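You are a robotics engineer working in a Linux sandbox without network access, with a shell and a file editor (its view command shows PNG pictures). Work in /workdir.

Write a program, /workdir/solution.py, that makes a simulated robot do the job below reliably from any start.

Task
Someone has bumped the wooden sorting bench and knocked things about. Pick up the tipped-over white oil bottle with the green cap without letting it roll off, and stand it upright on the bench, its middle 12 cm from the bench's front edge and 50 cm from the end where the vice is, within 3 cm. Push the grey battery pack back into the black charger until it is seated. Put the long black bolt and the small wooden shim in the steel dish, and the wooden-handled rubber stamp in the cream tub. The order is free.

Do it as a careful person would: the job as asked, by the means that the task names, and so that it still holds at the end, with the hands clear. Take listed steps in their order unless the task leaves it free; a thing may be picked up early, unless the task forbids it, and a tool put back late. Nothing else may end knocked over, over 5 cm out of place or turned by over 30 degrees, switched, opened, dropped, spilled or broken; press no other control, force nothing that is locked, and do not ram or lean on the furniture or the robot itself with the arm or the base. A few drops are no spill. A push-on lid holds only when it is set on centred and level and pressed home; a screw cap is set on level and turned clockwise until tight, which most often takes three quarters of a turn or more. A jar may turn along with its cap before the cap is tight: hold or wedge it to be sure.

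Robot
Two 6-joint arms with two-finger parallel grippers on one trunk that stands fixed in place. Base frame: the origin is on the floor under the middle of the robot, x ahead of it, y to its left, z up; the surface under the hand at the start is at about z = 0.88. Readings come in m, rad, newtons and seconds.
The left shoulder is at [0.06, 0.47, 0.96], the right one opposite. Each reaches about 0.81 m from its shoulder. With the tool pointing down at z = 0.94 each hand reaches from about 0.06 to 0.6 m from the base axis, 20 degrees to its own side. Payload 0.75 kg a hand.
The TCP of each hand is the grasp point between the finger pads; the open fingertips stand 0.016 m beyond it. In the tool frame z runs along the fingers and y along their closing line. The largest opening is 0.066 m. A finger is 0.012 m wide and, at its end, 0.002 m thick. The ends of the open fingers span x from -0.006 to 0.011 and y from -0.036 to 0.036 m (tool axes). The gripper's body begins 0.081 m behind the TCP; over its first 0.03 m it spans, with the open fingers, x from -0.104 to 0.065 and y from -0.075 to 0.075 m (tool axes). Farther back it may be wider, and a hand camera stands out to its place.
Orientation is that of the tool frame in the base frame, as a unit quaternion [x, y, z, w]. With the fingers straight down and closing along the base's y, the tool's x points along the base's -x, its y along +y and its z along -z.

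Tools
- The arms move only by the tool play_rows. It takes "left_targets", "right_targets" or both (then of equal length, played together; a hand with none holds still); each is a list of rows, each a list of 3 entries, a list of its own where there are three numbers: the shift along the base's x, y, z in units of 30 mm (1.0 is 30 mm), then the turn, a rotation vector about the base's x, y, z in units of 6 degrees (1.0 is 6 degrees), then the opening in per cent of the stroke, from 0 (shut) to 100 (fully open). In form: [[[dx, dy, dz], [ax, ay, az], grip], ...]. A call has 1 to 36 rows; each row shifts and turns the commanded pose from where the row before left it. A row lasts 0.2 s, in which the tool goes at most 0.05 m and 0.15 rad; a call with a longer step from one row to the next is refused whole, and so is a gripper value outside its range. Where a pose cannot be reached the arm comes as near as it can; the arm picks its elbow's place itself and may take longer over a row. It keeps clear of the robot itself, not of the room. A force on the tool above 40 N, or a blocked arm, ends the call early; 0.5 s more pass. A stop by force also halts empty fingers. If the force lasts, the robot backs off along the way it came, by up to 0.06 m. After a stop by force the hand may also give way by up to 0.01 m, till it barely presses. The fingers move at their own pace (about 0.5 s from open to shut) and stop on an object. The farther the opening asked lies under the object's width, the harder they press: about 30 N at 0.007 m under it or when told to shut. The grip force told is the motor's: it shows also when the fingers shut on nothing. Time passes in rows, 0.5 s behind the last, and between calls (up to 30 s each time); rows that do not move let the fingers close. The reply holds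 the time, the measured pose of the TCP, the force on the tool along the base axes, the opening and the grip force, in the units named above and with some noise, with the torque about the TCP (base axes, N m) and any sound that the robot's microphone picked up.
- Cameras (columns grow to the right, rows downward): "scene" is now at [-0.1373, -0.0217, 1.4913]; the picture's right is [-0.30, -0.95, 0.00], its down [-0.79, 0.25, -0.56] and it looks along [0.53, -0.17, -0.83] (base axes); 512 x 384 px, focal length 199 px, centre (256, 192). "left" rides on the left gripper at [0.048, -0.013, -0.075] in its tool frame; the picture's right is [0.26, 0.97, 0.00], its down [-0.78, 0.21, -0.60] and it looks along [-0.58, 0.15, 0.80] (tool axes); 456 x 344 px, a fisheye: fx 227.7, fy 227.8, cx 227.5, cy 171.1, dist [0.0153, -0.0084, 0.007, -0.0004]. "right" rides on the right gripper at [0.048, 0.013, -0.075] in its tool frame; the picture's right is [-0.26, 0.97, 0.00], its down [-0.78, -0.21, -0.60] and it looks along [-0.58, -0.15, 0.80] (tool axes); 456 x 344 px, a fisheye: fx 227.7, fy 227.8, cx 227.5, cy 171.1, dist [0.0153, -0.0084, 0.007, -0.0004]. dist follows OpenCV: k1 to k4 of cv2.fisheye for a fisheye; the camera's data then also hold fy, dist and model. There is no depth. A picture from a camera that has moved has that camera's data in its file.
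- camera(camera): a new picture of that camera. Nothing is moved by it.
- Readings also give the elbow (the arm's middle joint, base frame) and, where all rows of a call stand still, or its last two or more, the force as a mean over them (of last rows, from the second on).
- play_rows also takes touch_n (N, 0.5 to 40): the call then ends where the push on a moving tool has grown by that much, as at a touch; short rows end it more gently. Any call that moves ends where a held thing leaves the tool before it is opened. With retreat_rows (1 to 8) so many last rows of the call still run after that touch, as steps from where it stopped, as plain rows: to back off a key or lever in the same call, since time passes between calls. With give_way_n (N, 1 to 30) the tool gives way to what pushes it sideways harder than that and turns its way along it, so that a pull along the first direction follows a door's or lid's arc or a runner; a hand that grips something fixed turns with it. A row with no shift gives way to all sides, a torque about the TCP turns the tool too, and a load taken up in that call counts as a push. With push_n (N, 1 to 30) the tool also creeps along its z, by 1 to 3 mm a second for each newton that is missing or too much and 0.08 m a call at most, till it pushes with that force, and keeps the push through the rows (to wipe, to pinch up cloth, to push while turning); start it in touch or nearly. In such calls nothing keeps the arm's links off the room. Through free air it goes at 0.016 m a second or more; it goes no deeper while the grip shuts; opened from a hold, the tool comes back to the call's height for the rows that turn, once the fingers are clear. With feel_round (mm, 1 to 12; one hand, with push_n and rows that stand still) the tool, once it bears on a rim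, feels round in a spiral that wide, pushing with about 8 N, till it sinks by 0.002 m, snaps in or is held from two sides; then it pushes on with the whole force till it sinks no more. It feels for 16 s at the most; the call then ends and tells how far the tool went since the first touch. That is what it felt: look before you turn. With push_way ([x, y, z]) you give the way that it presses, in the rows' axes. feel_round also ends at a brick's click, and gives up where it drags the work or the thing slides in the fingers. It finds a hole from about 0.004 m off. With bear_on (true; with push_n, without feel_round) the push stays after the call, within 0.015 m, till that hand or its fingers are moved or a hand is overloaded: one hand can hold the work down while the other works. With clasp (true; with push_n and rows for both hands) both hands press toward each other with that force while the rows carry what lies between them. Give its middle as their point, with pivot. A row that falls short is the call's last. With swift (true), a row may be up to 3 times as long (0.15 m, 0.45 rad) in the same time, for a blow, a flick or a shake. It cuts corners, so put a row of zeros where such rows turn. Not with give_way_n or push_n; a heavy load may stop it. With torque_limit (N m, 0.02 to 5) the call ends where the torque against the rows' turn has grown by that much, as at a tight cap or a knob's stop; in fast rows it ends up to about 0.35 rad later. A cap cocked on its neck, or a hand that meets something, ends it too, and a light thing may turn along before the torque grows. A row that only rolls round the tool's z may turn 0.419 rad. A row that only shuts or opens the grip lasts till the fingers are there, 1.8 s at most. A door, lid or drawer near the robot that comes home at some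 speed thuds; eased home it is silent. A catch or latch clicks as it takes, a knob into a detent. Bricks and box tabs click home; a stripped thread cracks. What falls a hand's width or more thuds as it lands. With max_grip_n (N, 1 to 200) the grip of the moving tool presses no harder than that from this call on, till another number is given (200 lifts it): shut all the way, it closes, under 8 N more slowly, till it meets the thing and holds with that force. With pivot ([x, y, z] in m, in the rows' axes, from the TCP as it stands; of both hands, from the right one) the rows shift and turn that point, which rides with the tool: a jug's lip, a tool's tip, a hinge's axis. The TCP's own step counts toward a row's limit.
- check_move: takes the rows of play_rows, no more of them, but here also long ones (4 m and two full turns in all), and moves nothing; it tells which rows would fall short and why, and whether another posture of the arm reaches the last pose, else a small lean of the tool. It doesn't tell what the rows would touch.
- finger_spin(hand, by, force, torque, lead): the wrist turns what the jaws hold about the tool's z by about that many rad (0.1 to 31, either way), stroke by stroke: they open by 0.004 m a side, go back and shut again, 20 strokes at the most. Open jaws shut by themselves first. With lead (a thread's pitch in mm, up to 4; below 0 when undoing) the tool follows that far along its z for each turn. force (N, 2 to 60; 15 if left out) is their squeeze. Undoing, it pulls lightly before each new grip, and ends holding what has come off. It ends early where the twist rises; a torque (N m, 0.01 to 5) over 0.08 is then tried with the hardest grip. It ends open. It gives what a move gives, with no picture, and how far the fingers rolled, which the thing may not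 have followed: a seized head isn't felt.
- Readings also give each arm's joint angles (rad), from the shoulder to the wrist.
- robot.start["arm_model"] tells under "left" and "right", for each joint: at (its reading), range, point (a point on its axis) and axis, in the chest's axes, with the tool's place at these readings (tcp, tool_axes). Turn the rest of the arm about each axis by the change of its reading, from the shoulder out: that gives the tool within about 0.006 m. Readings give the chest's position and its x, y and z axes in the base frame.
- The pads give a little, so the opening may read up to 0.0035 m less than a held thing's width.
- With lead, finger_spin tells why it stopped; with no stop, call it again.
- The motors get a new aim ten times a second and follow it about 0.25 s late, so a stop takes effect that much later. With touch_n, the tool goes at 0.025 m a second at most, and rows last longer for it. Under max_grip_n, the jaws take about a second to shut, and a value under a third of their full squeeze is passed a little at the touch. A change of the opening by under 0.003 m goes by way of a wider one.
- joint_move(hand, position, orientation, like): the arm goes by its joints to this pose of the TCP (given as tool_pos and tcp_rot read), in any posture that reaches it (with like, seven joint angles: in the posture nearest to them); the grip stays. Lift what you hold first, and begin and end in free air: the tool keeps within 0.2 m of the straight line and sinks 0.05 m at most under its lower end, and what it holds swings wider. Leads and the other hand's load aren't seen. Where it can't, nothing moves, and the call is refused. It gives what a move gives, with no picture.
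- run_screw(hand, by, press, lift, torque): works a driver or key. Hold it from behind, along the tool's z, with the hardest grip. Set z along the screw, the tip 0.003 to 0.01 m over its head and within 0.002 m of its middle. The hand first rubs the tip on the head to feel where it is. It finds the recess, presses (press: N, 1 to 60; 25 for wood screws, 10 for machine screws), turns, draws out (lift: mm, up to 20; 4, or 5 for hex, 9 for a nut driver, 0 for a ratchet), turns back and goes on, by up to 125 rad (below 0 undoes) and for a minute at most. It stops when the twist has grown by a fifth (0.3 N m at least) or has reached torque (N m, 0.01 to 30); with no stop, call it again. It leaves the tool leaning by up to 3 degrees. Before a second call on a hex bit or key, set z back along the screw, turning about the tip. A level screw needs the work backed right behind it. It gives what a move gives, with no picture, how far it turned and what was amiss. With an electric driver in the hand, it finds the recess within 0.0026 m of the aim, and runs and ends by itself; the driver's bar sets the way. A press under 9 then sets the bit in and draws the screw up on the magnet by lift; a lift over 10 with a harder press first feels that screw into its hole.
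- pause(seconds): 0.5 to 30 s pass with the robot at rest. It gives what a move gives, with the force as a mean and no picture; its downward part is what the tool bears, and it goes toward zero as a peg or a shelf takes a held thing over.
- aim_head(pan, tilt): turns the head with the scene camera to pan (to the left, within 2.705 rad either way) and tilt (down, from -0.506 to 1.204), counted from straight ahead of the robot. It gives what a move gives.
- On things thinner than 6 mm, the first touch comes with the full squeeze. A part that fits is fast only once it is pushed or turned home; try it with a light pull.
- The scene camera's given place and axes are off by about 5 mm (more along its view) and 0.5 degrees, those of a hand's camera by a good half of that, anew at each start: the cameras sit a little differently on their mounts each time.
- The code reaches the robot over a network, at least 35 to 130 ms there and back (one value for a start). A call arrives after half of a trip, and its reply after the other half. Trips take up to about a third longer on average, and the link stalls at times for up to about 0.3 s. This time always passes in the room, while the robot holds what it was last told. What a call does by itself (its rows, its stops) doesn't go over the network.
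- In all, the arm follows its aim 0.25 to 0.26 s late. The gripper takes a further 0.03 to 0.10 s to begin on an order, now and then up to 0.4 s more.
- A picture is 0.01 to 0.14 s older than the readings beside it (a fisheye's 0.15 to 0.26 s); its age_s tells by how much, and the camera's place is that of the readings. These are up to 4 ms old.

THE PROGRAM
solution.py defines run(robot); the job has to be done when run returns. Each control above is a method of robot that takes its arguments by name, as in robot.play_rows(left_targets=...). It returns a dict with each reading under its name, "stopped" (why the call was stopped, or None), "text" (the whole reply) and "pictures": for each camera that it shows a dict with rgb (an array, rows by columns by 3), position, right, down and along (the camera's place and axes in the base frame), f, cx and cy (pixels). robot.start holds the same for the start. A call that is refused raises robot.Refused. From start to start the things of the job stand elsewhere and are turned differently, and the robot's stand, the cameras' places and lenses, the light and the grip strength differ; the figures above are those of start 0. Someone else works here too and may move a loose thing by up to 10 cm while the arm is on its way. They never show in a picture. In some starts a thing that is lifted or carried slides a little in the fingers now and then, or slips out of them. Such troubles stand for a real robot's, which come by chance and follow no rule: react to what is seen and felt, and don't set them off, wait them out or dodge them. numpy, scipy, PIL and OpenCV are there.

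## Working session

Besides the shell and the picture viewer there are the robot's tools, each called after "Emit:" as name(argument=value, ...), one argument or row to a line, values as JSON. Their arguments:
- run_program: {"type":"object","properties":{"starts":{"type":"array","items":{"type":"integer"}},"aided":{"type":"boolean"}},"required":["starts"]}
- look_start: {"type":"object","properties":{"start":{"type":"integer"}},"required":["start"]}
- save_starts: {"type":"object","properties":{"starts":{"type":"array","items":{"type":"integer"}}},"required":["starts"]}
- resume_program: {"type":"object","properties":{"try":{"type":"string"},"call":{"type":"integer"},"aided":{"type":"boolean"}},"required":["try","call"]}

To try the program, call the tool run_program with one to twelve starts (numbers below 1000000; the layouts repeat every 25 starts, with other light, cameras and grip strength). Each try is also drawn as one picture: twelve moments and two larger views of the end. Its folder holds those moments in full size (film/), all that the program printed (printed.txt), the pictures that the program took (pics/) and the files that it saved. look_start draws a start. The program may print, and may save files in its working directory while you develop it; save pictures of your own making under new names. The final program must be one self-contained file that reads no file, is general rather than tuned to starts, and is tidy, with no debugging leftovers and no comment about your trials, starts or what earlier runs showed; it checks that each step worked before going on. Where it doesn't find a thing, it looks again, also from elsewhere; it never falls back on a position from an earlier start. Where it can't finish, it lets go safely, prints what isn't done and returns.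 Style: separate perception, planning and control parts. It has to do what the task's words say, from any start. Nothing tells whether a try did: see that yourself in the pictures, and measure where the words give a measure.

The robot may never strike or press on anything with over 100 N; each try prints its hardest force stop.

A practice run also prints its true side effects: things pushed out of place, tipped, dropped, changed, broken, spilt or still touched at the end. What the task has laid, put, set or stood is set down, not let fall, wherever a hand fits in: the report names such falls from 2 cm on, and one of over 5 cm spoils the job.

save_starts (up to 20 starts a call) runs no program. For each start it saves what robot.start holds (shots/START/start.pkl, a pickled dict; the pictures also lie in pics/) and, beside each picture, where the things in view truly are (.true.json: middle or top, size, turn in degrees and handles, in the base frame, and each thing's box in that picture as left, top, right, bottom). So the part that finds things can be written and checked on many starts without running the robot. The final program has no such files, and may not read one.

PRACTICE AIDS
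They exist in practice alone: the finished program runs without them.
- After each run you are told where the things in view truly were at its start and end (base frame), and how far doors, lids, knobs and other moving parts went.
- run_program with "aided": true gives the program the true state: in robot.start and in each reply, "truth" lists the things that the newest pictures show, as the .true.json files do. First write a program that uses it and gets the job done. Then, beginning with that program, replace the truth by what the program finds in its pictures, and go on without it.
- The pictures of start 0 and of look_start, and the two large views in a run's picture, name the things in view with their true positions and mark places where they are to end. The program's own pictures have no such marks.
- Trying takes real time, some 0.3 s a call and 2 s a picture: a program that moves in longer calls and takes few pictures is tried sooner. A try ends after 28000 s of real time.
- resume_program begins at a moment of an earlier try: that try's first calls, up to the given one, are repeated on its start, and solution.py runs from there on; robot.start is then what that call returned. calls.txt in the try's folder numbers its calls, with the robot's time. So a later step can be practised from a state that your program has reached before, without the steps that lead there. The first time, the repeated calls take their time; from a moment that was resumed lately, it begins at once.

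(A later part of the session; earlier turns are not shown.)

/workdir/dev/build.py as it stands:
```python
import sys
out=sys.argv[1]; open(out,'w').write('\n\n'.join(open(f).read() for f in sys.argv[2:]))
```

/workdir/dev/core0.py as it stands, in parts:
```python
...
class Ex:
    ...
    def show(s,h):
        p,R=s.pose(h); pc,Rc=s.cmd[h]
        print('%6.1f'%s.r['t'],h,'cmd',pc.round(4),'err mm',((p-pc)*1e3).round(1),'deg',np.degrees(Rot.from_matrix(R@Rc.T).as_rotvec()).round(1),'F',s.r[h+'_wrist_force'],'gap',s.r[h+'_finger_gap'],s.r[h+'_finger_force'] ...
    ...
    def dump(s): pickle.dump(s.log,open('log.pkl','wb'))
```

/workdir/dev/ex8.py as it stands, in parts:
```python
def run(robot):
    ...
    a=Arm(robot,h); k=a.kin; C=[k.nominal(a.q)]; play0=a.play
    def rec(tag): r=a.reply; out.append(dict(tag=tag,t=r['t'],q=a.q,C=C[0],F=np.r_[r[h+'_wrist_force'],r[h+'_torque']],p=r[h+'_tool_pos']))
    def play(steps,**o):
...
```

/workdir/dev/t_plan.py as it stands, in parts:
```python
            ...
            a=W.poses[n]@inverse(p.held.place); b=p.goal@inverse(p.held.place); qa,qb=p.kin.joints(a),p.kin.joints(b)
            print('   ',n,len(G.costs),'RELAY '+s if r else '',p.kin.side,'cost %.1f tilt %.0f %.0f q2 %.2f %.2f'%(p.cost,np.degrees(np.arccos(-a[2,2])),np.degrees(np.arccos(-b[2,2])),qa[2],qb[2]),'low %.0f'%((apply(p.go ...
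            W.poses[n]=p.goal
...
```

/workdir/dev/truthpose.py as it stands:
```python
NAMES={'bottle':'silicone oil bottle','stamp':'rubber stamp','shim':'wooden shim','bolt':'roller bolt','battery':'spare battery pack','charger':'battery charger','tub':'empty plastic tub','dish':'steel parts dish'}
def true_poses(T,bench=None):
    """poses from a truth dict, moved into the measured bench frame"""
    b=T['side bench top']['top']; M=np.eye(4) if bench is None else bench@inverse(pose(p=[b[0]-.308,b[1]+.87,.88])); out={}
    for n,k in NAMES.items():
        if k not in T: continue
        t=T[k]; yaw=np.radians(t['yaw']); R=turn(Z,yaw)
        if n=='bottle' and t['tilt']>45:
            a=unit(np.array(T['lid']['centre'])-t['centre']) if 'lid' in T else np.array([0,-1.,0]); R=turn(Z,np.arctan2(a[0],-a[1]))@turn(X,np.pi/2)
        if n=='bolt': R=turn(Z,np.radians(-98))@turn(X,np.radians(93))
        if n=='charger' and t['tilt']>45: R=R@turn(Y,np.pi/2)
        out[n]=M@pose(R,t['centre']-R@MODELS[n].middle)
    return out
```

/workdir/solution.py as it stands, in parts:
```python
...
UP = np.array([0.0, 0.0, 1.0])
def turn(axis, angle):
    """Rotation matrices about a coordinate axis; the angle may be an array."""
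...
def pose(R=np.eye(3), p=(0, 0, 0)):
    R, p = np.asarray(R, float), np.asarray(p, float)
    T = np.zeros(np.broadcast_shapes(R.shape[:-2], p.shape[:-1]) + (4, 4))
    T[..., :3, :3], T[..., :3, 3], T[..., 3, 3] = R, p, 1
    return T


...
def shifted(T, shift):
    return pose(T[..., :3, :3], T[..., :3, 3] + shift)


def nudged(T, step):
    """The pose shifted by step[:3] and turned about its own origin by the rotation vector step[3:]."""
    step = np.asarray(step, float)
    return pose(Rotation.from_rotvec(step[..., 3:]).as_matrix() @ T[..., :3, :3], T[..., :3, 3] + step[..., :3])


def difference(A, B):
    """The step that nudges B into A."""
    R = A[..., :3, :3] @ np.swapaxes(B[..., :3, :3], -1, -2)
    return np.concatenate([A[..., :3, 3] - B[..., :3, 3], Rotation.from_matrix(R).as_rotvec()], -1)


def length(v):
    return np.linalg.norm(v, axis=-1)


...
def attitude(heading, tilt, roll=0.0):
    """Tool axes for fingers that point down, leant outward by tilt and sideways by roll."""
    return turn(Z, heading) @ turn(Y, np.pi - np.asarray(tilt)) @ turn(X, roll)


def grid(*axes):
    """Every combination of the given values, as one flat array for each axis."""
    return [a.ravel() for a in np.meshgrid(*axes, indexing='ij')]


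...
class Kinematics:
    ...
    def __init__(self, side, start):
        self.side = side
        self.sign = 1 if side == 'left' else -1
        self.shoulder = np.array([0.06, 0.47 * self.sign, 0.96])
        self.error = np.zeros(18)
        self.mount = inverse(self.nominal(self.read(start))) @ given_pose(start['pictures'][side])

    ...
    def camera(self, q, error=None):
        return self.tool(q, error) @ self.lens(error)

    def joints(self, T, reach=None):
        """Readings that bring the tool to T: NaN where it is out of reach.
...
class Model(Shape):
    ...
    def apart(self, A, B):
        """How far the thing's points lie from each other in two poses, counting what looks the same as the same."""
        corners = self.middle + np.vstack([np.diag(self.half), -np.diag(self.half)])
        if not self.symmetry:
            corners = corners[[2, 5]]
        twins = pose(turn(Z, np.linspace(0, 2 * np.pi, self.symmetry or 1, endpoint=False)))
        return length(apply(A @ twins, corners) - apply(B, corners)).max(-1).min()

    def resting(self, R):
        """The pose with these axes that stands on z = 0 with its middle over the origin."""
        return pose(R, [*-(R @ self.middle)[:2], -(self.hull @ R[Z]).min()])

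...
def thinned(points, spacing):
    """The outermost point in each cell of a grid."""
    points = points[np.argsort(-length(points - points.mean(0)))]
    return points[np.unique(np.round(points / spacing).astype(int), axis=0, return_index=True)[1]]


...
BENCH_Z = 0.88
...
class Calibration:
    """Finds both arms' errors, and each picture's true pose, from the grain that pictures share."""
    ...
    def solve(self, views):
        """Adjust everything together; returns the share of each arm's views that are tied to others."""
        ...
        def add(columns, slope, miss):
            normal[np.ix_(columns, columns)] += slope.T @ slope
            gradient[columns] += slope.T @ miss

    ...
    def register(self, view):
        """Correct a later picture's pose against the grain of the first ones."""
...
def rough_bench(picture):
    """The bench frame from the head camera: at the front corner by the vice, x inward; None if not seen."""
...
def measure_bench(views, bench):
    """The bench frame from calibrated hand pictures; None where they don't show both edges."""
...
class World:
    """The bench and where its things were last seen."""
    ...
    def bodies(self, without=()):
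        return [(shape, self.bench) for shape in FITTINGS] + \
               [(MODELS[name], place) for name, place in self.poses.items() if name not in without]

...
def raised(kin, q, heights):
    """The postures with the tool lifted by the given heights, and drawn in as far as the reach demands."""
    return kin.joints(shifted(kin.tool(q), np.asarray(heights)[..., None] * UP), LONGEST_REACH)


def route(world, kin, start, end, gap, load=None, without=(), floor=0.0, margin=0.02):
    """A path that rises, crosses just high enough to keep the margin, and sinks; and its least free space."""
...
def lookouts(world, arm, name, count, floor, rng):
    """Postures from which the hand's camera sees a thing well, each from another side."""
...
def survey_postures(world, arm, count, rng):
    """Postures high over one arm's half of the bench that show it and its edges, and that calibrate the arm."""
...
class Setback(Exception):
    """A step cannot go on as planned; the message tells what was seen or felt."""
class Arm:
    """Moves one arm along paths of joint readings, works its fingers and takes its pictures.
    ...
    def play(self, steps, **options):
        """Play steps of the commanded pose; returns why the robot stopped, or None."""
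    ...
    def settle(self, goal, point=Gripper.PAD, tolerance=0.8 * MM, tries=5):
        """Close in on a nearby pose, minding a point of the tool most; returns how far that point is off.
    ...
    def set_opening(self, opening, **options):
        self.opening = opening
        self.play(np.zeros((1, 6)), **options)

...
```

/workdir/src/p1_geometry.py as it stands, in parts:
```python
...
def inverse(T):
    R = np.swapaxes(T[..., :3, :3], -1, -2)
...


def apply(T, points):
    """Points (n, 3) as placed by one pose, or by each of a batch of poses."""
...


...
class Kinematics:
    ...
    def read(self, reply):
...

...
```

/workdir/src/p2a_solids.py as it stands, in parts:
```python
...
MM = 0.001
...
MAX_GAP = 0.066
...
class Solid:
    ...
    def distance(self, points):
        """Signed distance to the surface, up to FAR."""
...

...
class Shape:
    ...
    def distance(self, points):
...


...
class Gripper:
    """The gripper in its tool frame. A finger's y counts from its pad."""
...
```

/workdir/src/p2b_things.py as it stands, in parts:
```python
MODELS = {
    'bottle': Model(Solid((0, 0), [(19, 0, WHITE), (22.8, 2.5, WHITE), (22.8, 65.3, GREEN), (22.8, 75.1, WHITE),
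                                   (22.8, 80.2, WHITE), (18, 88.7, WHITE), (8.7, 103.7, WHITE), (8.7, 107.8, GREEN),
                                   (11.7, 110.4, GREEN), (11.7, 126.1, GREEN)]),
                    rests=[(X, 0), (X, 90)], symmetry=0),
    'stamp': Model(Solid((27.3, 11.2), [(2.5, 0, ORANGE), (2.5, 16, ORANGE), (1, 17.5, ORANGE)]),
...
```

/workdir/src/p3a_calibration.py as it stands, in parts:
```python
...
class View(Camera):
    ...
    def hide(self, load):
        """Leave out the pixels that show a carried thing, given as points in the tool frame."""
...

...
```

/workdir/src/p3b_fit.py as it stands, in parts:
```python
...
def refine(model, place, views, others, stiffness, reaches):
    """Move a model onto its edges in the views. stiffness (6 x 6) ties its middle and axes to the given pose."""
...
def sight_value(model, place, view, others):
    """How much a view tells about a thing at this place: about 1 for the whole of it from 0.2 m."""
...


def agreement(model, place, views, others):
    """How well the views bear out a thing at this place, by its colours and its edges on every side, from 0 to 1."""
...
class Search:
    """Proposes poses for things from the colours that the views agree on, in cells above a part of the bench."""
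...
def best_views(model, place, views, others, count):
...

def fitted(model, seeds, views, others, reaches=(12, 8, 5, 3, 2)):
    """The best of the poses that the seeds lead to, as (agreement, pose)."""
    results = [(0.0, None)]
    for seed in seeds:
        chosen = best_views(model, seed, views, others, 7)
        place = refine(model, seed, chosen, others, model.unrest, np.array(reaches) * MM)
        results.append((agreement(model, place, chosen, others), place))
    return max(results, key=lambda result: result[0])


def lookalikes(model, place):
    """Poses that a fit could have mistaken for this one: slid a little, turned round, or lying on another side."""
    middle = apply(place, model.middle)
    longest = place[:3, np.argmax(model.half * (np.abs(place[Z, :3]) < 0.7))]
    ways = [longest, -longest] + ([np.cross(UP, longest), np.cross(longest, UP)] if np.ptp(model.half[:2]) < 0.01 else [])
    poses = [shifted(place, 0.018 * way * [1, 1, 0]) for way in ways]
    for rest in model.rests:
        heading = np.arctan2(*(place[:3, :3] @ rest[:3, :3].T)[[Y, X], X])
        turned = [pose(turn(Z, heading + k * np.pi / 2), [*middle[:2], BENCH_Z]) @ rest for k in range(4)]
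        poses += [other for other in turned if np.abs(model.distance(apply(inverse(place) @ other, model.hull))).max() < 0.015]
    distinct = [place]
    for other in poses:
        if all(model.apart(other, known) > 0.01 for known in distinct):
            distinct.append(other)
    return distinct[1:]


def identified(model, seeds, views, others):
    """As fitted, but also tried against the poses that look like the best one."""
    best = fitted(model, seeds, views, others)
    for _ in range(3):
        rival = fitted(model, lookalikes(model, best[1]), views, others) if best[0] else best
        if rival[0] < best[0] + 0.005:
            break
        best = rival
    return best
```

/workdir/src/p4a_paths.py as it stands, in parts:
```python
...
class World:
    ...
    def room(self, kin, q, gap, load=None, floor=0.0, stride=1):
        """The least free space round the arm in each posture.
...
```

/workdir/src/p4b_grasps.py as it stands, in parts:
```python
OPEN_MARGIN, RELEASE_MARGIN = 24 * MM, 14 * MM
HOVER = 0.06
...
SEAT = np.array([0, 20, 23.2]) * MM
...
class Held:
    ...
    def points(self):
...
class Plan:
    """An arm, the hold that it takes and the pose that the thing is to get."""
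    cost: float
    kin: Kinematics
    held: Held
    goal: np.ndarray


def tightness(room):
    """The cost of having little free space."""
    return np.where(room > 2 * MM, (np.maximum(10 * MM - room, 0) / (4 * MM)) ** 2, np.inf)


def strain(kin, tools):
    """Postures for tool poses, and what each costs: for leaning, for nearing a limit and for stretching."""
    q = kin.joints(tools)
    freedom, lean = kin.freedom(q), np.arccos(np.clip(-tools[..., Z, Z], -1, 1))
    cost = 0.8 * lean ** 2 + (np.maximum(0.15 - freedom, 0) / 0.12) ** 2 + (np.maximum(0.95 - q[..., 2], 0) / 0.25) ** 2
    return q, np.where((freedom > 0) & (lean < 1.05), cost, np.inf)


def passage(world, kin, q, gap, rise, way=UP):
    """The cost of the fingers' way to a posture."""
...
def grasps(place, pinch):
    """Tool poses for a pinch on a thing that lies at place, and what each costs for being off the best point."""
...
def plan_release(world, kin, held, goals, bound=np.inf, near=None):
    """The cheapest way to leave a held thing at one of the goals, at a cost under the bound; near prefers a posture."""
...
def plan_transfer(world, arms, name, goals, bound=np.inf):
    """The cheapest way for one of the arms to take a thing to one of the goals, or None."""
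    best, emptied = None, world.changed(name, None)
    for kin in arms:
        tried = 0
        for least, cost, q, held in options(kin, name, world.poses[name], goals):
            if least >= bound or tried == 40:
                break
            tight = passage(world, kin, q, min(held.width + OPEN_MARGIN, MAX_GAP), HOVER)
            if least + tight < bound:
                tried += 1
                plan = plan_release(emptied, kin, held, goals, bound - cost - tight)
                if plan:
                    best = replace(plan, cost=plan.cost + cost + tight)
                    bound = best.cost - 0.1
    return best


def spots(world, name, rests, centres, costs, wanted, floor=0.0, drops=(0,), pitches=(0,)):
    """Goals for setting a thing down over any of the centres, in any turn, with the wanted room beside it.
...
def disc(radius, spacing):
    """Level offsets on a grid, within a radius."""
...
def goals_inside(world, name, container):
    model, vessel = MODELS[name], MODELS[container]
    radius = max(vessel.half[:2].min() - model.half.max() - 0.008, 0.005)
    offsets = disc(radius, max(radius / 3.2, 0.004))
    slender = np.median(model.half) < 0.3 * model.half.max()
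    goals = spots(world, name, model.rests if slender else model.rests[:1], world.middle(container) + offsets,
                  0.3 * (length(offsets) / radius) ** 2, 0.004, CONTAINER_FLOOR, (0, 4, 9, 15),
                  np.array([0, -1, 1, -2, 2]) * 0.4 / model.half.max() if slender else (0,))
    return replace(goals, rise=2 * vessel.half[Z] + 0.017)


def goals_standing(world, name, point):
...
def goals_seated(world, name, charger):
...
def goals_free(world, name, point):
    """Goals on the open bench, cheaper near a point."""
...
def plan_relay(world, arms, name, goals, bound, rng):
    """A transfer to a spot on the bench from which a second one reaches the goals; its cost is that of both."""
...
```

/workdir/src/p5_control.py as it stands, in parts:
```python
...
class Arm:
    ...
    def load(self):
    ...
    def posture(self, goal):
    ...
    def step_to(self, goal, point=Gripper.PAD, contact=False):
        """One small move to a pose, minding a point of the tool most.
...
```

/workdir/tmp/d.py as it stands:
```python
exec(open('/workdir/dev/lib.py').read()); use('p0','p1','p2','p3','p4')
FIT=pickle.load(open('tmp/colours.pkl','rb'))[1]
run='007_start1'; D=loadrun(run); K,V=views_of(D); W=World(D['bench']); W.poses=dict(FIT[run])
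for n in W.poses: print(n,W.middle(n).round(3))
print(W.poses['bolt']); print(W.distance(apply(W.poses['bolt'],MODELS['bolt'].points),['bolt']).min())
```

```bash
cd /workdir; cat >> tmp/d.py <<'E'
G=goals_inside(W,'bolt','dish')
for k in K.values():
    tools,c=grasps(W.poses['bolt'],PINCHES['bolt'][0]); q,e=strain(k,tools); ok=np.isfinite(e); print(k.side,ok.sum())
    for T,qq in list(zip(tools[ok],q[ok]))[::4]:
        pts,extra=Gripper.points(k,.029); P=apply(T,pts)
        print(T[:3,2],T[:3,0],qq[2].round(2),{n:round(float((MODELS[n].distance(apply(inverse(p),P))-extra).min())*1e3) for n,p in W.poses.items() if n in('tub','battery','bolt','shim')},W.room(k,qq,.029,floor=-.06)*1e3)
E
python3 tmp/d.py | tail -32
```

```text
[ 0.7  -0.11 -0.71] [-0.7   0.11 -0.71] 1.09 {'shim': 40, 'bolt': 12, 'battery': -3, 'tub': -3} [-2.89]
[ 0.42 -0.07 -0.91] [-0.89  0.14 -0.42] 0.86 {'shim': 39, 'bolt': 12, 'battery': 2, 'tub': -1} [-0.85]
[ 0.81 -0.13 -0.57] [-0.57  0.09 -0.82] 1.15 {'shim': 38, 'bolt': 9, 'battery': -11, 'tub': -5} [-11.43]
[ 0.57 -0.09 -0.82] [-0.81  0.13 -0.57] 0.96 {'shim': 38, 'bolt': 9, 'battery': -1, 'tub': -1} [-1.37]
[ 0.26 -0.04 -0.97] [-0.95  0.15 -0.26] 0.61 {'shim': 38, 'bolt': 9, 'battery': 18, 'tub': -1} [-0.79]
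[ 0.7  -0.11 -0.71] [-0.7   0.11 -0.71] 1.11 {'shim': 43, 'bolt': 12, 'battery': -5, 'tub': -3} [-5.06]
[ 0.42 -0.07 -0.91] [-0.89  0.14 -0.42] 0.89 {'shim': 41, 'bolt': 12, 'battery': 2, 'tub': -1} [-0.83]
[ 0.09 -0.01 -1.  ] [-0.98  0.16 -0.09] 0.43 {'shim': 38, 'bolt': 12, 'battery': 27, 'tub': -1} [-0.88]
[ 0.63 -0.1  -0.77] [-0.76  0.12 -0.64] 1.09 {'shim': 46, 'bolt': 12, 'battery': -4, 'tub': -6} [-5.55]
[ 0.34 -0.05 -0.94] [-0.93  0.15 -0.34] 0.85 {'shim': 42, 'bolt': 12, 'battery': 9, 'tub': -1} [-0.76]
left 82
[ 0.17 -0.03 -0.98] [ 0.97 -0.16  0.17] 0.6 {'shim': 38, 'bolt': 12, 'battery': 31, 'tub': -1} [-0.9]
[ 0.49 -0.08 -0.87] [ 0.86 -0.14  0.5 ] 1.11 {'shim': 39, 'bolt': 12, 'battery': 10, 'tub': -1} [-0.94]
[ 0.76 -0.12 -0.64] [ 0.63 -0.1   0.77] 1.38 {'shim': 40, 'bolt': 12, 'battery': -16, 'tub': -6} [-15.81]
[ 0.34 -0.05 -0.94] [ 0.93 -0.15  0.34] 0.85 {'shim': 37, 'bolt': 9, 'battery': 17, 'tub': -1} [-0.97]
[ 0.63 -0.1  -0.77] [ 0.76 -0.12  0.64] 1.23 {'shim': 37, 'bolt': 9, 'battery': -5, 'tub': -3} [-4.87]
[ 0.09 -0.01 -1.  ] [ 0.98 -0.16  0.09] 0.47 {'shim': 38, 'bolt': 12, 'battery': 28, 'tub': -1} [-0.87]
[ 0.42 -0.07 -0.91] [ 0.89 -0.14  0.42] 1.07 {'shim': 41, 'bolt': 12, 'battery': 10, 'tub': -1} [-0.82]
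[ 0.7  -0.11 -0.71] [ 0.7  -0.11  0.71] 1.36 {'shim': 43, 'bolt': 12, 'battery': -14, 'tub': -6} [-13.53]
[ 0.17 -0.03 -0.98] [ 0.97 -0.16  0.17] 0.77 {'shim': 41, 'bolt': 12, 'battery': 15, 'tub': -1} [-0.7]
[ 0.49 -0.08 -0.87] [ 0.86 -0.14  0.5 ] 1.19 {'shim': 45, 'bolt': 12, 'battery': -2, 'tub': -1} [-2.16]
[ 0.76 -0.12 -0.64] [ 0.63 -0.1   0.77] 1.44 {'shim': 48, 'bolt': 12, 'battery': -18, 'tub': -5} [-17.81]
[ 0.7  -0.11 -0.71] [-0.7   0.11 -0.71] 1.31 {'shim': 40, 'bolt': 12, 'battery': -19, 'tub': -3} [-18.55]
[ 0.42 -0.07 -0.91] [-0.89  0.14 -0.42] 0.98 {'shim': 39, 'bolt': 12, 'battery': -2, 'tub': -1} [-2.24]
[ 0.81 -0.13 -0.57] [-0.57  0.09 -0.82] 1.38 {'shim': 38, 'bolt': 9, 'battery': -18, 'tub': -5} [-17.84]
[ 0.57 -0.09 -0.82] [-0.81  0.13 -0.57] 1.13 {'shim': 38, 'bolt': 9, 'battery': -18, 'tub': -1} [-18.1]
[ 0.26 -0.04 -0.97] [-0.95  0.15 -0.26] 0.64 {'shim': 38, 'bolt': 9, 'battery': 13, 'tub': -1} [-0.79]
[ 0.63 -0.1  -0.77] [-0.76  0.12 -0.64] 1.28 {'shim': 43, 'bolt': 12, 'battery': -17, 'tub': -1} [-16.97]
[ 0.34 -0.05 -0.94] [-0.93  0.15 -0.34] 0.93 {'shim': 40, 'bolt': 12, 'battery': 5, 'tub': -1} [-0.71]
[ 0.76 -0.12 -0.64] [-0.63  0.1  -0.77] 1.42 {'shim': 47, 'bolt': 12, 'battery': -19, 'tub': -6} [-18.89]
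[ 0.49 -0.08 -0.87] [-0.86  0.14 -0.5 ] 1.17 {'shim': 44, 'bolt': 12, 'battery': -10, 'tub': -1} [-10.03]
[ 0.17 -0.03 -0.98] [-0.97  0.16 -0.17] 0.72 {'shim': 40, 'bolt': 12, 'battery': 19, 'tub': -1} [-0.79]
```

```bash
cd /workdir; python3 - <<'E'
def sub(f,a,b):
    s=open(f).read(); assert s.count(a)==1,(f,a,s.count(a)); open(f,'w').write(s.replace(a,b))
f='src/p4b_grasps.py'
sub(f,'OPEN_MARGIN, RELEASE_MARGIN = 24 * MM, 14 * MM','OPEN_MARGIN, RELEASE_MARGIN = 22 * MM, 12 * MM')
sub(f,'''    return np.where(room > 2 * MM, (np.maximum(10 * MM - room, 0) / (4 * MM)) ** 2, np.inf)''','''    return np.where(room > -2 * MM, (np.maximum(9 * MM - room, 0) / (3.5 * MM)) ** 2, np.inf)''')
sub(f,'''    """An arm, the hold that it takes and the pose that the thing is to get."""''','''    """An arm, the hold that it takes with fingers that come in at some opening, and the pose that the thing is to get."""''')
sub(f,'''    goal: np.ndarray

''','''    goal: np.ndarray
    opening: float = MAX_GAP

''')
sub(f,'''            tight = passage(world, kin, q, min(held.width + OPEN_MARGIN, MAX_GAP), HOVER)
''','''            openings = np.minimum(held.width + np.array([OPEN_MARGIN, RELEASE_MARGIN]), MAX_GAP)
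            tight, opening = min((passage(world, kin, q, gap, HOVER), gap) for gap in openings)
''')
sub(f,'cost=plan.cost + cost + tight)','cost=plan.cost + cost + tight, opening=opening)')
sub(f,'(0, 4, 9, 15),','(0, 4, 9, 15, 21),')
sub(f,'''    cost = 0.8 * lean ** 2 + (np.maximum(0.15 - freedom, 0) / 0.12) ** 2 + (np.maximum(0.95 - q[..., 2], 0) / 0.25) ** 2''','''    cost = 0.8 * lean ** 2 + (np.maximum(0.15 - freedom, 0) / 0.12) ** 2 + (np.maximum(1 - q[..., 2], 0) / 0.27) ** 3''')
E
sed -i 's/min(.066,p.held.width+.024)/p.opening/; s/p.held.width+.014/p.held.width+.012/' dev/t_plan.py
python3 dev/t_plan.py 1 3 5 6 9 10 | grep -E "007|bolt|shim|RELAY|NONE"
```

```text
007_start1
    bolt 15724  right cost 5.1 tilt 25 39 q2 0.92 0.81 low 12 room 4 8 t 1.0 5.7
    shim 1286  right cost 3.5 tilt 40 33 q2 0.94 0.84 low 12 room 7 9 t 1.1 1.1
007_start3
    bolt 15731 RELAY direct 6.9  left cost 3.8 tilt 5 5 q2 1.13 0.91 low 0 room 11 23 t 0.7 4.9
    bolt 15731  left cost 3.3 tilt 35 48 q2 1.32 0.84 low 12 room 8 6 t 0.7 0.7
    shim 910  left cost 5.7 tilt 35 42 q2 0.90 0.71 low 12 room 11 7 t 0.7 2.4
    battery 2 RELAY  left cost 2.0 tilt 25 25 q2 1.69 0.88 low 0 room 10 28 t 0.0 0.6
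007_start5
    bolt 15767 RELAY direct 11.5  left cost 7.8 tilt 20 20 q2 0.91 0.95 low 0 room 11 15 t 1.0 10.0
    bolt 15767  right cost 7.1 tilt 45 45 q2 0.97 0.73 low 24 room 11 6 t 1.6 1.6
    shim 1718  left cost 7.0 tilt 50 43 q2 1.17 0.67 low 12 room 11 5 t 1.2 7.2
    stamp 600 RELAY  right cost 0.7 tilt 15 15 q2 1.53 0.98 low 0 room 11 28 t 0.3 3.9
007_start6
    bolt 15807 RELAY direct 14.5  left cost 8.1 tilt 20 20 q2 1.00 0.97 low 0 room 11 14 t 0.3 7.4
    bolt 15807  right cost 7.4 tilt 45 45 q2 0.96 0.76 low 24 room 11 5 t 1.4 1.4
    shim 1767  right cost 7.5 tilt 50 43 q2 1.93 0.67 low 12 room 11 6 t 0.7 7.2
    stamp 600 RELAY  right cost 0.6 tilt 15 15 q2 1.67 1.00 low 0 room 11 28 t 0.3 5.7
007_start9
    bolt 15792  left cost 4.1 tilt 30 44 q2 1.64 0.74 low 12 room 10 5 t 0.6 0.6
    shim 859  left cost 4.7 tilt 50 43 q2 1.46 0.87 low 12 room 11 5 t 0.7 0.7
    battery 2 RELAY  left cost 2.0 tilt 20 20 q2 1.66 0.98 low 0 room 10 28 t 0.0 0.6
007_start10
    bolt 15758 RELAY direct 6.3  right cost 4.1 tilt 25 25 q2 0.88 1.11 low 0 room 11 28 t 0.9 8.2
    bolt 15758  right cost 3.3 tilt 35 48 q2 1.24 0.76 low 12 room 8 8 t 1.1 1.1
    shim 925  right cost 4.7 tilt 35 49 q2 1.34 0.79 low 3 room 11 5 t 0.8 0.8
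    battery NONE 2 0.6
```

```bash
cd /workdir; python3 - <<'E'
def sub(f,a,b):
    s=open(f).read(); assert s.count(a)==1,(f,a,s.count(a)); open(f,'w').write(s.replace(a,b))
f='src/p3b_fit.py'
s=open(f).read(); a=s.index('def fitted('); b=s.index('def lookalikes(')
s=s[:a]+'''def fitted(model, seeds, views, others, stiffness, accept=None, reaches=(12, 8, 5, 3, 2)):
    """The best of the accepted poses that the seeds lead to, as (agreement, pose)."""
    results = [(0.0, None)]
    for seed in seeds:
        chosen = best_views(model, seed, views, others, 7)
        place = refine(model, seed, chosen, others, stiffness, np.array(reaches) * MM)
        if accept is None or accept(place):
            results.append((agreement(model, place, chosen, others), place))
    return max(results, key=lambda result: result[0])


'''+s[b:]
a=s.index('def identified(')
s=s[:a]+'''def identified(model, seeds, views, others, stiffness, accept=None):
    """As fitted, but also tried against the poses that look like the best one."""
    best = fitted(model, seeds, views, others, stiffness, accept)
    for _ in range(3):
        rival = fitted(model, lookalikes(model, best[1]), views, others, stiffness, accept) if best[0] else best
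        if rival[0] < best[0] + 0.005:
            break
        best = rival
    return best
'''
open(f,'w').write(s)
E
cat > src/p3c_track.py <<'E'
def stiffness_of(*spreads):
    """For refine: how far a thing may be expected to lie from a pose, along x, y and z and about them."""
    return np.diag(1 / np.array(spreads) ** 2)


LEVEL = stiffness_of(0.02, 0.02, 1e-4, 1e-3, 1e-3, 0.4)
LOOSE = stiffness_of(0.02, 0.02, 0.008, 0.25, 0.25, 0.4)
PINCHED = stiffness_of(0.003, 0.0004, 0.003, 0.02, 0.1, 0.02)


def fit_held(held, view):
    """A held thing as a picture shows it, for it may have slid or swung between the pads; and the agreement."""
    model, tool = MODELS[held.name], view.tool
    axes = np.kron(np.eye(2), tool[:3, :3])

    def fit(seeds):
        return fitted(model, [tool @ seed for seed in seeds], [view], [], axes @ PINCHED @ axes.T, reaches=(5, 3, 2, 1.5))

    score, place = fit([held.place])
    if 0 < score < 0.6:
        slides = [shifted(pose(turn(Y, swing)), [x, 0, z]) for swing, x, z in zip(*grid([-0.25, 0, 0.25], *[[-0.008, 0, 0.008]] * 2))]
        rival = fit([slide @ held.place for slide in slides])
        if rival[0] > score + 0.1:
            score, place = rival
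    return (replace(held, place=inverse(tool) @ place) if score > Tracker.SURE else held), score


class Tracker:
    """Keeps the world's poses in step with the pictures, and notes what has gone missing."""

    SURE, DOUBTFUL = 0.42, 0.25
    WHOLE_BENCH = (0.0, -0.95), (0.48, -0.15)

    def __init__(self, world):
        self.world = world
        self.stowed = set()

    def lose(self, name, middle):
        self.world.poses.pop(name, None)
        self.world.lost[name] = middle
        self.stowed.discard(name)

    def search(self, views, around=None):
        """Seek the missing things, the large ones first: round a point, or on the whole bench."""
        world = self.world
        low, high = self.WHOLE_BENCH if around is None else apply(inverse(world.bench), around)[:2] + [[-0.15], [0.15]]
        search = Search(views, world.bench, np.maximum(low, [0, -1.1]), np.minimum(high, [0.52, 0]))
        for name in sorted(world.lost, key=lambda name: -MODELS[name].half.prod()):
            model = MODELS[name]

            def free(place):
                return (world.distance(apply(place, model.points)) < 3 * MM).mean() < 0.25

            seeds = search.seeds(model, 8, free)
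            for stiffness in (model.unrest, LOOSE):
                score, place = identified(model, seeds, views, world.bodies(), stiffness, free)
                if score > self.SURE:
                    world.poses[name] = place
                    del world.lost[name]
                    break

    def confirm(self, name, views):
        """Refit a thing to views from several sides; if they, or the last of them, don't bear it out, it is missing."""
        model, others, known = MODELS[name], self.world.bodies([name]), self.world.poses[name]
        if name in self.stowed:
            seeds = [nudged(known, step) for step in np.vstack([np.zeros(6), np.eye(6)[:2] * 0.012, np.eye(6)[:2] * -0.012])]
            score, place = fitted(model, seeds, views, others, LOOSE)
        else:
            score, place = identified(model, [known], views, others, model.unrest)
        if score > self.SURE and not self._absent(name, place, views[-1]):
            self.world.poses[name] = place
        else:
            self.lose(name, self.world.middle(name))

    def watch(self, view, focus=None):
        """Refit the thing in focus to one view, and any other that it shows out of place."""
        for name in set(self.world.poses) - self.stowed:
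            model, others, known = MODELS[name], self.world.bodies([name]), self.world.poses[name]
            if name == focus or self._absent(name, known, view):
                score, place = fitted(model, [known], [view], others, LEVEL, reaches=(8, 5, 3, 2, 1.5))
                if score > self.SURE:
                    self.world.poses[name] = place
                elif score < self.DOUBTFUL and self._absent(name, known, view):
                    self.lose(name, self.world.middle(name))

    def _absent(self, name, place, view):
        model, others = MODELS[name], self.world.bodies([name])
        return sight_value(model, place, view, others) > 0.3 and agreement(model, place, [view], others) < self.DOUBTFUL
E
cat > src/p6_job.py <<'E'
# ======================================================================================
# The job
# ======================================================================================


class Task:
    """Bringing one thing to where it belongs; target names the thing that takes it, if there is one."""

    def __init__(self, text, name, target=None):
        self.text, self.name, self.target = text, name, target
        self.tries = 0

    def seen(self, world):
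        return all(name in world.poses for name in (self.name, self.target) if name)


class PutIn(Task):
    def goals(self, world):
        return goals_inside(world, self.name, self.target)

    def done(self, world):
        vessel = MODELS[self.target]
        middle = apply(inverse(world.poses[self.target]), world.middle(self.name))
        return (vessel.walls[:, :3] @ middle + vessel.walls[:, 3]).max() < -3 * MM


class Stand(Task):
    SPOT = np.array([0.12, -0.50, 0])

    def goals(self, world):
        return goals_standing(world, self.name, apply(world.bench, self.SPOT))

    def done(self, world):
        off = world.middle(self.name) - apply(world.bench, self.SPOT)
        return world.poses[self.name][Z, Z] > 0.99 and length(off[:2]) < 0.023


class Seat(Task):
    def goals(self, world):
        return goals_seated(world, self.name, self.target)

    def done(self, world):
        place = inverse(world.poses[self.target]) @ world.poses[self.name]
        return place[Z, Z] > 0.98 and length(place[:2, 3] - SEAT[:2]) < 5 * MM and place[Z, 3] < SEAT[Z] + 2.5 * MM


class Worker:
    """Looks, plans and moves, step by step, and checks each step before the next."""

    GOOD_PLAN, MOST_TRIES = 4.5, 8

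    def __init__(self, robot):
        self.robot, self.rng = robot, np.random.default_rng(1)
        self.arms = {side: Arm(robot, side) for side in ('left', 'right')}
        self.kinematics = [arm.kin for arm in self.arms.values()]
        self.calibration = Calibration(self.kinematics)
        self.world = self.tracker = None

    # Moving about

    def floor(self):
        """How high to keep over the bench: missing things may stand anywhere."""
        return max([2 * MODELS[name].half[Z] for name in self.world.lost], default=0.0)

    def travel(self, arm, q, floor=0.0):
        path, room = route(self.world, arm.kin, arm.q, q, arm.gap, arm.load, max(floor, self.floor()))
        if room < 3 * MM:
            raise Setback('there is no free way')
        arm.correction = np.zeros(6)
        arm.follow(path, 0.022 if arm.held else 0.035)

    def rise(self, arm, height, way=UP):
        arm.follow(raised(arm.kin, arm.q, np.linspace(0, height, 6)[1:], way))

    def descend(self, arm, goal, short, way=UP):
        """From above a pose of the tool, come down until it is a little short of it."""
        height = max((arm.tool - goal)[:3, 3] @ way, short)
        path = raised(arm.kin, arm.posture(goal), np.linspace(height, short, 6), way)
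        arm.follow(path, 0.01)

    def park(self, arm):
        rest = arm.kin.joints(pose(attitude(0.9 * arm.kin.sign, 0), [0.2, 0.66 * arm.kin.sign, 1.16]))
        if np.abs(arm.q - rest).max() > 0.2:
            if self.world:
                self.travel(arm, rest, 0.13)
            else:
                arm.follow(np.linspace(arm.q, rest, 20), 0.04)

    def employ(self, side):
        """An arm to work with; the other one gets out of the way."""
        self.park(self.arms['left' if side == 'right' else 'right'])
        return self.arms[side]

    # Looking

    def look(self, arm, focus=None):
        view = arm.picture()
        if arm.held:
            arm.held, _ = fit_held(arm.held, view)
            view.hide(arm.load)
        self.calibration.register(view)
        arm.correction = difference(view.tool, arm.kin.tool(arm.q))
        self.tracker.watch(view, focus)
        return view

    def tour(self, arm, postures, floor, look):
        """Pictures from those of the postures that the arm gets to."""
        views = []
        for q in postures:
            try:
                self.travel(arm, q, floor)
                views.append(look(arm))
            except Setback as setback:
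                self.check_hold(arm)
                print(f'A look is left out: {setback}.')
        return views

    def sweep(self, look):
        """Pictures of the whole bench with both hands."""
        views = []
        for side, count in (('left', 9), ('right', 11)):
            arm = self.employ(side)
            arm.set_opening(MAX_GAP)
            views += self.tour(arm, survey_postures(self.world, arm, count, self.rng), 0.12, look)
        return views

    def survey(self):
        """Find the bench, calibrate the arms and find the things."""
        for arm in self.arms.values():
            self.park(arm)
        for pan, tilt in ((-0.05, 0.8), (0.15, 0.9), (-0.25, 0.7)):
            self.robot.aim_head(pan=pan, tilt=tilt)
            rough = rough_bench(self.robot.camera(camera='scene')['pictures']['scene'])
            if rough is not None:
                break
        else:
            raise Setback('the bench is not in sight')
        self.world, views = World(rough), []
        for _ in range(3):
            views += self.sweep(Arm.picture)
            bench = measure_bench(views, rough) if self.calibration.solve(views) > 0.6 else None
            if bench is not None:
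                break
        else:
            raise Setback('the edges of the bench cannot be measured')
        self.world = World(bench)
        self.world.lost = {name: apply(bench, [0.25, -0.5, 0]) for name in MODELS}
        self.tracker = Tracker(self.world)
        self.tracker.search(views)

    def nearest_arm(self, point):
        busy = [arm for arm in self.arms.values() if arm.held]
        return busy[0] if busy else self.employ(min(self.kinematics, key=lambda kin: length(kin.shoulder - point)).side)

    def seek(self):
        """Find what is missing: first round where it was, then, with free hands, on the whole bench."""
        for name in list(self.world.lost):
            if name in self.world.lost:
                around = self.world.lost[name] * [1, 1, 0] + BENCH_Z * UP
                arm = self.nearest_arm(around)
                if not arm.held:
                    arm.set_opening(MAX_GAP)
                postures = lookouts(self.world, arm, around + disc(0.1, 0.033), name, 4, self.floor(), self.rng)
                views = self.tour(arm, postures, 0.0, self.look)
                if views:
                    self.tracker.search(views, around)
        if any(arm.held for arm in self.arms.values()):
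            return
        for _ in range(2):
            if self.world.lost:
                self.tracker.search(self.sweep(self.look))
        self.world.lost.clear()

    def inspect(self, arm, name, count=2):
        """Measure a thing from close by and from several sides."""
        points = apply(self.world.poses[name], thinned(MODELS[name].hull, 0.025))
        arm.set_opening(MAX_GAP)
        views = self.tour(arm, lookouts(self.world, arm, points, name, count, 0.03, self.rng), 0.03, self.look)
        if views and name in self.world.poses:
            self.tracker.confirm(name, views)
        self.check_world()

    def check_world(self):
        if self.world.lost:
            raise Setback('the ' + ' and the '.join(self.world.lost) + ' is not where it was')

    def check_hold(self, arm):
        if arm.held and not max(arm.held.width - 8 * MM, MM) < arm.gap < arm.held.width + 4 * MM:
            if arm.gap < max(0.3 * arm.held.width, MM):
                name, middle = arm.held.name, apply(arm.tool, arm.load.mean(0))
                arm.held = None
                self.tracker.lose(name, middle)
                raise Setback(f'the {name} is no longer between the fingers')

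    # Handling

    def pick(self, arm, plan):
        name, planned = plan.held.name, self.world.poses[plan.held.name]

        def grasp():
            self.look(arm, name)
            self.check_world()
            if MODELS[name].apart(planned, self.world.poses[name]) > 5 * MM:
                raise Setback(f'the {name} has moved')
            return self.world.poses[name] @ inverse(plan.held.place)

        arm.set_opening(plan.opening)
        self.travel(arm, raised(arm.kin, arm.kin.joints(planned @ inverse(plan.held.place)), HOVER))
        self.descend(arm, grasp(), 4 * MM)
        goal = grasp()
        arm.settle(shifted(goal, 3 * MM * UP), tolerance=1.5 * MM)
        arm.step_to(goal, contact=True)
        arm.set_opening(0.0)
        if not max(plan.held.width - 5 * MM, MM) < arm.gap < plan.held.width + 3 * MM:
            gap = arm.gap
            arm.set_opening(plan.opening)
            raise Setback(f'the fingers shut to {gap / MM:.0f} mm on the {name}')
        off = difference(inverse(arm.tool) @ self.world.poses.pop(name), plan.held.place)
        arm.held = replace(plan.held, place=nudged(plan.held.place, off * [1, 0, 1, 0, 0, 0]))
        self.tracker.stowed.discard(name)
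        self.rise(arm, 0.022)
        self.look(arm)

    def carry(self, arm, make_goals, target):
        """Bring the held thing over the best of its goals as the pictures now show them; returns goals and pose."""
        near = None
        for _ in range(8):
            self.check_hold(arm)
            self.seek()
            if target and target not in self.world.poses:
                raise Setback(f'the {target} is not found')
            goals = make_goals(self.world)
            plan = plan_release(self.world, arm.kin, arm.held, goals, near=near)
            if plan is None:
                raise Setback(f'there is no way to put the {arm.held.name} there')
            near = arm.kin.joints(plan.goal @ inverse(arm.held.place))
            above = raised(arm.kin, near, goals.rise, goals.way)
            off = difference(arm.kin.tool(above), arm.tool)
            if length(off[:3]) < 0.008 and length(off[3:]) < 0.08:
                return goals, plan.goal
            self.travel(arm, above)
            self.look(arm, target)
        raise Setback('the hand does not come to rest over the place')

    def release(self, arm, height, way=UP):
        held, arm.held = arm.held, None
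        self.world.poses[held.name] = arm.tool @ held.place
        arm.set_opening(held.width + RELEASE_MARGIN)
        self.rise(arm, max(height, HOVER), way)

    def set_down(self, arm, make_goals, target=None):
        name = arm.held.name
        goals, place = self.carry(arm, make_goals, target)
        goal = place @ inverse(arm.held.place)
        self.descend(arm, goal, 4 * MM)
        arm.settle(shifted(goal, 3 * MM * UP), tolerance=2 * MM)
        arm.step_to(shifted(goal, -MM * UP), contact=True)
        self.release(arm, goals.rise)
        if target:
            self.tracker.stowed.add(name)
        else:
            self.world.poses[name] = place

    def seat(self, arm, task):
        name = task.name
        goals, place = self.carry(arm, task.goals, task.target)
        seat = inverse(self.world.poses[task.target]) @ place
        self.descend(arm, place @ inverse(arm.held.place), 0.029, goals.way)
        self.look(arm, task.target)
        self.check_world()
        goal = self.world.poses[task.target] @ seat @ inverse(arm.held.place)
        foot = arm.held.place[:3, 3]
        arm.settle(shifted(goal, 0.026 * goals.way), foot, 0.5 * MM)

        def tell(what):
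            print(what, (apply(inverse(self.world.poses[task.target]), apply(arm.tool, foot)) / MM).round(1), arm.reply[arm.side + '_wrist_force'],
                  [line for line in arm.reply['text'].split('\n') if ':' not in line or any(w in line for w in ('sound', 'felt', 'heard', 'click'))])
        tell('over')
        for height in (0.018, 0.008, 0.0):
            arm.follow([arm.posture(shifted(goal, height * goals.way))], 0.005, contact=True)
            tell(height)
        for force in (8, 15, 25):
            arm.play(np.zeros((8, 6)), push_n=force, push_way=(-goals.way).tolist())
            tell(force)
        self.look(arm)
        self.release(arm, 0.06, goals.way)
        self.tracker.stowed.add(name)

    # Choosing and doing the tasks

    def plan(self, task):
        """The best way to do a task, and whether it only leads to a spot from which to take the thing up again."""
        goals = task.goals(self.world)
        if not len(goals.costs):
            return None, False
        direct = plan_transfer(self.world, self.kinematics, task.name, goals)
        if direct and direct.cost < self.GOOD_PLAN:
            return direct, False
        relay = plan_relay(self.world, self.kinematics, task.name, goals, direct.cost - 2 if direct else np.inf, self.rng)
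        return relay or direct, relay is not None

    def choose(self, tasks):
        """The first task with a good plan, or else the one with the best."""
        best = None, None, None
        for task in tasks:
            plan, relay = self.plan(task)
            if plan and (best[1] is None or plan.cost < best[1].cost):
                best = task, plan, relay
            if plan and (plan.cost < self.GOOD_PLAN or tight_only(self.world, plan)):
                return task, plan, relay
        return best

    def attempt(self, task, plan, relay):
        arm = self.employ(plan.kin.side)
        if task.target and not relay:
            self.inspect(arm, task.target, 3 if isinstance(task, Seat) else 2)
        self.inspect(arm, task.name)
        plan, relay = self.plan(task)
        if plan is None:
            raise Setback('no grasp leads there')
        arm = self.employ(plan.kin.side)
        self.pick(arm, plan)
        if relay:
            self.set_down(arm, lambda world: goals_near(world, task.name, plan.goal))
            return
        if isinstance(task, Seat):
            self.seat(arm, task)
        else:
            self.set_down(arm, task.goals, task.target)
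        self.inspect(arm, task.name)

    def recover(self):
        """After a setback: put down what is held, lift the hands clear and find what is missing."""
        for arm in self.arms.values():
            for _ in range(3):
                try:
                    self.check_hold(arm)
                    low = BENCH_Z + 0.09 - arm.tool[Z, 3]
                    if low > 0.01:
                        self.rise(arm, min(low, 0.06))
                    if arm.held:
                        name, here = arm.held.name, arm.tool[:3, 3]
                        self.set_down(arm, lambda world: goals_free(world, name, here))
                    break
                except Setback as setback:
                    print(f'While recovering: {setback}.')
        self.seek()

    def work(self, tasks):
        self.survey()
        self.seek()
        while True:
            left = [task for task in tasks if task.tries < self.MOST_TRIES and task.seen(self.world) and not task.done(self.world)]
            task, plan, relay = self.choose(left)
            if task is None:
                break
            task.tries += 1
            try:
                self.attempt(task, plan, relay)
            except Setback as setback:
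                print(f'{task.text}: {setback}.')
                self.recover()
        for arm in self.arms.values():
            self.park(arm)


def run(robot):
    tasks = [PutIn('Bolt in the dish', 'bolt', 'dish'), PutIn('Shim in the dish', 'shim', 'dish'),
             PutIn('Stamp in the tub', 'stamp', 'tub'), Seat('Battery in the charger', 'battery', 'charger'),
             Stand('Bottle upright at its place', 'bottle')]
    worker = Worker(robot)
    worker.work(tasks)
    for task in tasks:
        if not (task.seen(worker.world) and task.done(worker.world)):
            print(f'Not done: {task.text}.')
E
cat >> src/p4b_grasps.py <<'E'


def goals_near(world, name, place):
    """Goals at and close beside a resting pose."""
    offsets = disc(0.04, 0.02)
    rest = MODELS[name].resting(place[:3, :3])
    goals = spots(world, name, [rest], apply(place, MODELS[name].middle) + offsets, length(offsets) / 0.02, 0.03)
    return replace(goals, costs=goals.costs + 4 * length(difference(goals.poses, place)[:, 3:]))


def tight_only(world, plan):
    """Whether a plan's grasp has room enough, so that clearing other things away would not make it better."""
    q = plan.kin.joints(world.poses[plan.held.name] @ inverse(plan.held.place))
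    return plan.cost < 10 and passage(world, plan.kin, q, plan.opening, HOVER) < 1
E
cat > dev/log.py <<'E'
import pickle as _pickle, time as _time, traceback as _tb
LOG=[]; VIEWS=[]; TRUTH={}; _out=open('trace.txt','w'); _T0=_time.time(); CALLS=[0]
def say(*a):
    print(*a,file=_out,flush=True)
class _Robot:
    def __init__(s,r): s._r=r; s.t=0
    def __getattr__(s,k):
        f=getattr(s._r,k)
        if k in('start','Refused'): return f
        def g(**kw):
            r=f(**kw); CALLS[0]+=1; s.t=r.get('t',s.t)
            if 'truth' in r and k=='camera': TRUTH.update({t['name']:t for t in r['truth']}); s.truth=r['truth']
            extra=[l for l in r['text'].split('\n') if l and not any(l.startswith(p) for p in('t:','left_','right_','chest','head'))] if k!='camera' else []
            if r.get('stopped') or extra: say('   <%d %s> %s | %s'%(CALLS[0],k,r.get('stopped'),extra))
            return r
        return g
def _wrap():
    f0=Arm.follow; p0=Arm.picture
    def follow(self,path,*a,**k):
        b=dict(kind='follow',side=self.side,q0=self.q.copy(),aim0=self.aim.copy(),path=np.atleast_2d(path).copy(),k=k,held=self.held and self.held.name)
        try: return f0(self,path,*a,**k)
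        finally:
            b.update(q=self.q.copy(),aim=self.aim.copy(),call=CALLS[0],reply={k:v for k,v in self.reply.items() if k not in('pictures','text','arm_model','truth')}); LOG.append(b)
    def picture(self):
        v=p0(self); VIEWS.append(v); LOG.append(dict(kind='pic',side=self.side,q=v.q.copy(),gap=v.gap,rgb=v.rgb,t=self.reply['t'],call=CALLS[0],truth=getattr(self.robot,'truth',None),held0=self.held and (self.held.name,self.held.place,self.held.width))); return v
    Arm.follow=follow; Arm.picture=picture
    def traced(cls,name,show=None):
        f=getattr(cls,name)
        def g(self,*a,**k):
            say('[%d t=%.0f] %s'%(CALLS[0],RB.t,name),*[x for x in a if isinstance(x,str)],*[x.side for x in a if isinstance(x,Arm)])
            r=f(self,*a,**k)
            if show: show(self,r,*a)
            return r
        setattr(cls,name,g)
    for n in('survey','inspect','pick','carry','release','recover','seat'): traced(Worker,n)
    def plan(self,r,task):
        p,relay=r
        if p:
            a=self.world.poses[task.name]@inverse(p.held.place); b=p.goal@inverse(p.held.place)
            say('   plan',task.name,p.kin.side,'RELAY'*relay,'cost %.1f tilt %.0f %.0f q2 %.2f %.2f open %.0f'%(p.cost,np.degrees(np.arccos(-a[2,2])),np.degrees(np.arccos(-b[2,2])),p.kin.joints(a)[2],p.kin.joints(b)[2],p.opening*1e3))
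        else: say('   plan',task.name,'NONE')
    traced(Worker,'plan',plan)
    l0=Worker.look
    def look(self,arm,focus=None):
        before=dict(self.world.poses); h=arm.held; v=l0(self,arm,focus); L=[l for l in LOG if l['kind']=='pic'][-1]
        L.update(poses=dict(self.world.poses),focus=focus,held=arm.held and (arm.held.name,arm.held.place,arm.held.width))
        s='   look #%d corr %s'%(len(VIEWS)-1,(arm.correction*1e3).round(1))
        for n,p in before.items():
            if n not in self.world.poses: s+=' LOST '+n
            elif self.world.poses[n] is not p: s+=' %s %.1f (%.2f)'%(n,MODELS[n].apart(p,self.world.poses[n])*1e3,agreement(MODELS[n],self.world.poses[n],[v],self.world.bodies([n])))
            elif n==focus: s+=' %s unchanged'%n
        say(s); return v
    Worker.look=look
    h0=fit_held
    def fh(held,view):
        r=h0(held,view); m=pose(p=MODELS[held.name].middle); say('   held',held.name,'score %.2f'%r[1],(difference(r[0].place@m,held.place@m)*1e3).round(1),'gap %.1f'%(view.gap*1e3)); return r
    globals()['fit_held']=fh
    c0=Tracker.confirm
    def confirm(self,name,views):
        p=self.world.poses[name]; c0(self,name,views); w=self.world
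        say('   confirm',name,'LOST' if name in w.lost else '%.1f mm score %.2f'%(MODELS[name].apart(p,w.poses[name])*1e3,agreement(MODELS[name],w.poses[name],views,w.bodies([name]))))
    Tracker.confirm=confirm
    s0=Tracker.search
    def search(self,views,around=None):
        lost=list(self.world.lost); s0(self,views,around); w=self.world
        say('   search',len(views),around is None,{n:None if n in w.lost else (w.middle(n).round(3).tolist(),round(agreement(MODELS[n],w.poses[n],best_views(MODELS[n],w.poses[n],views,w.bodies([n]),7),w.bodies([n])),2)) for n in lost})
    Tracker.search=search
    w0=Worker.__init__
    def init(self,robot): w0(self,robot); globals()['WORKER']=self
    Worker.__init__=init
np.set_printoptions(suppress=True,linewidth=200)
_wrap(); _run=run; _print=print
def print(*a,**k):
    if 'file' not in k: _print('!!',*a,file=_out,flush=True)
    _print(*a,**k)
def run(robot):
    global RB
    RB=_Robot(robot)
    try: _run(RB)
    except BaseException: say(_tb.format_exc()); raise
    finally:
        for l,v in zip([l for l in LOG if l['kind']=='pic'],VIEWS): l['pose']=v.pose; l['error']=v.kin.error
        say('calls',CALLS[0],'pics',len(VIEWS),'real %.0f'%(_time.time()-_T0),'t',RB.t)
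        _pickle.dump(dict(start=robot.start,log=LOG,TT=TRUTH,bench=WORKER.world and WORKER.world.bench,poses=WORKER.world and WORKER.world.poses),open('log.pkl','wb'))
E
cat > dev/mk.sh <<'E'
#!/bin/sh
cd /workdir; python3 dev/build.py solution.py src/p* "$@" && python3 -c "import ast;ast.parse(open('solution.py').read())" && wc -l solution.py
E
chmod +x dev/mk.sh; dev/mk.sh dev/log.py; python3 -m pyflakes solution.py 2>&1 | head; df -h /workdir | tail -1
```

```text
2153 solution.py
python3.13: No module named pyflakes
/dev/vda        252G  2.2G   79G   3% /
```

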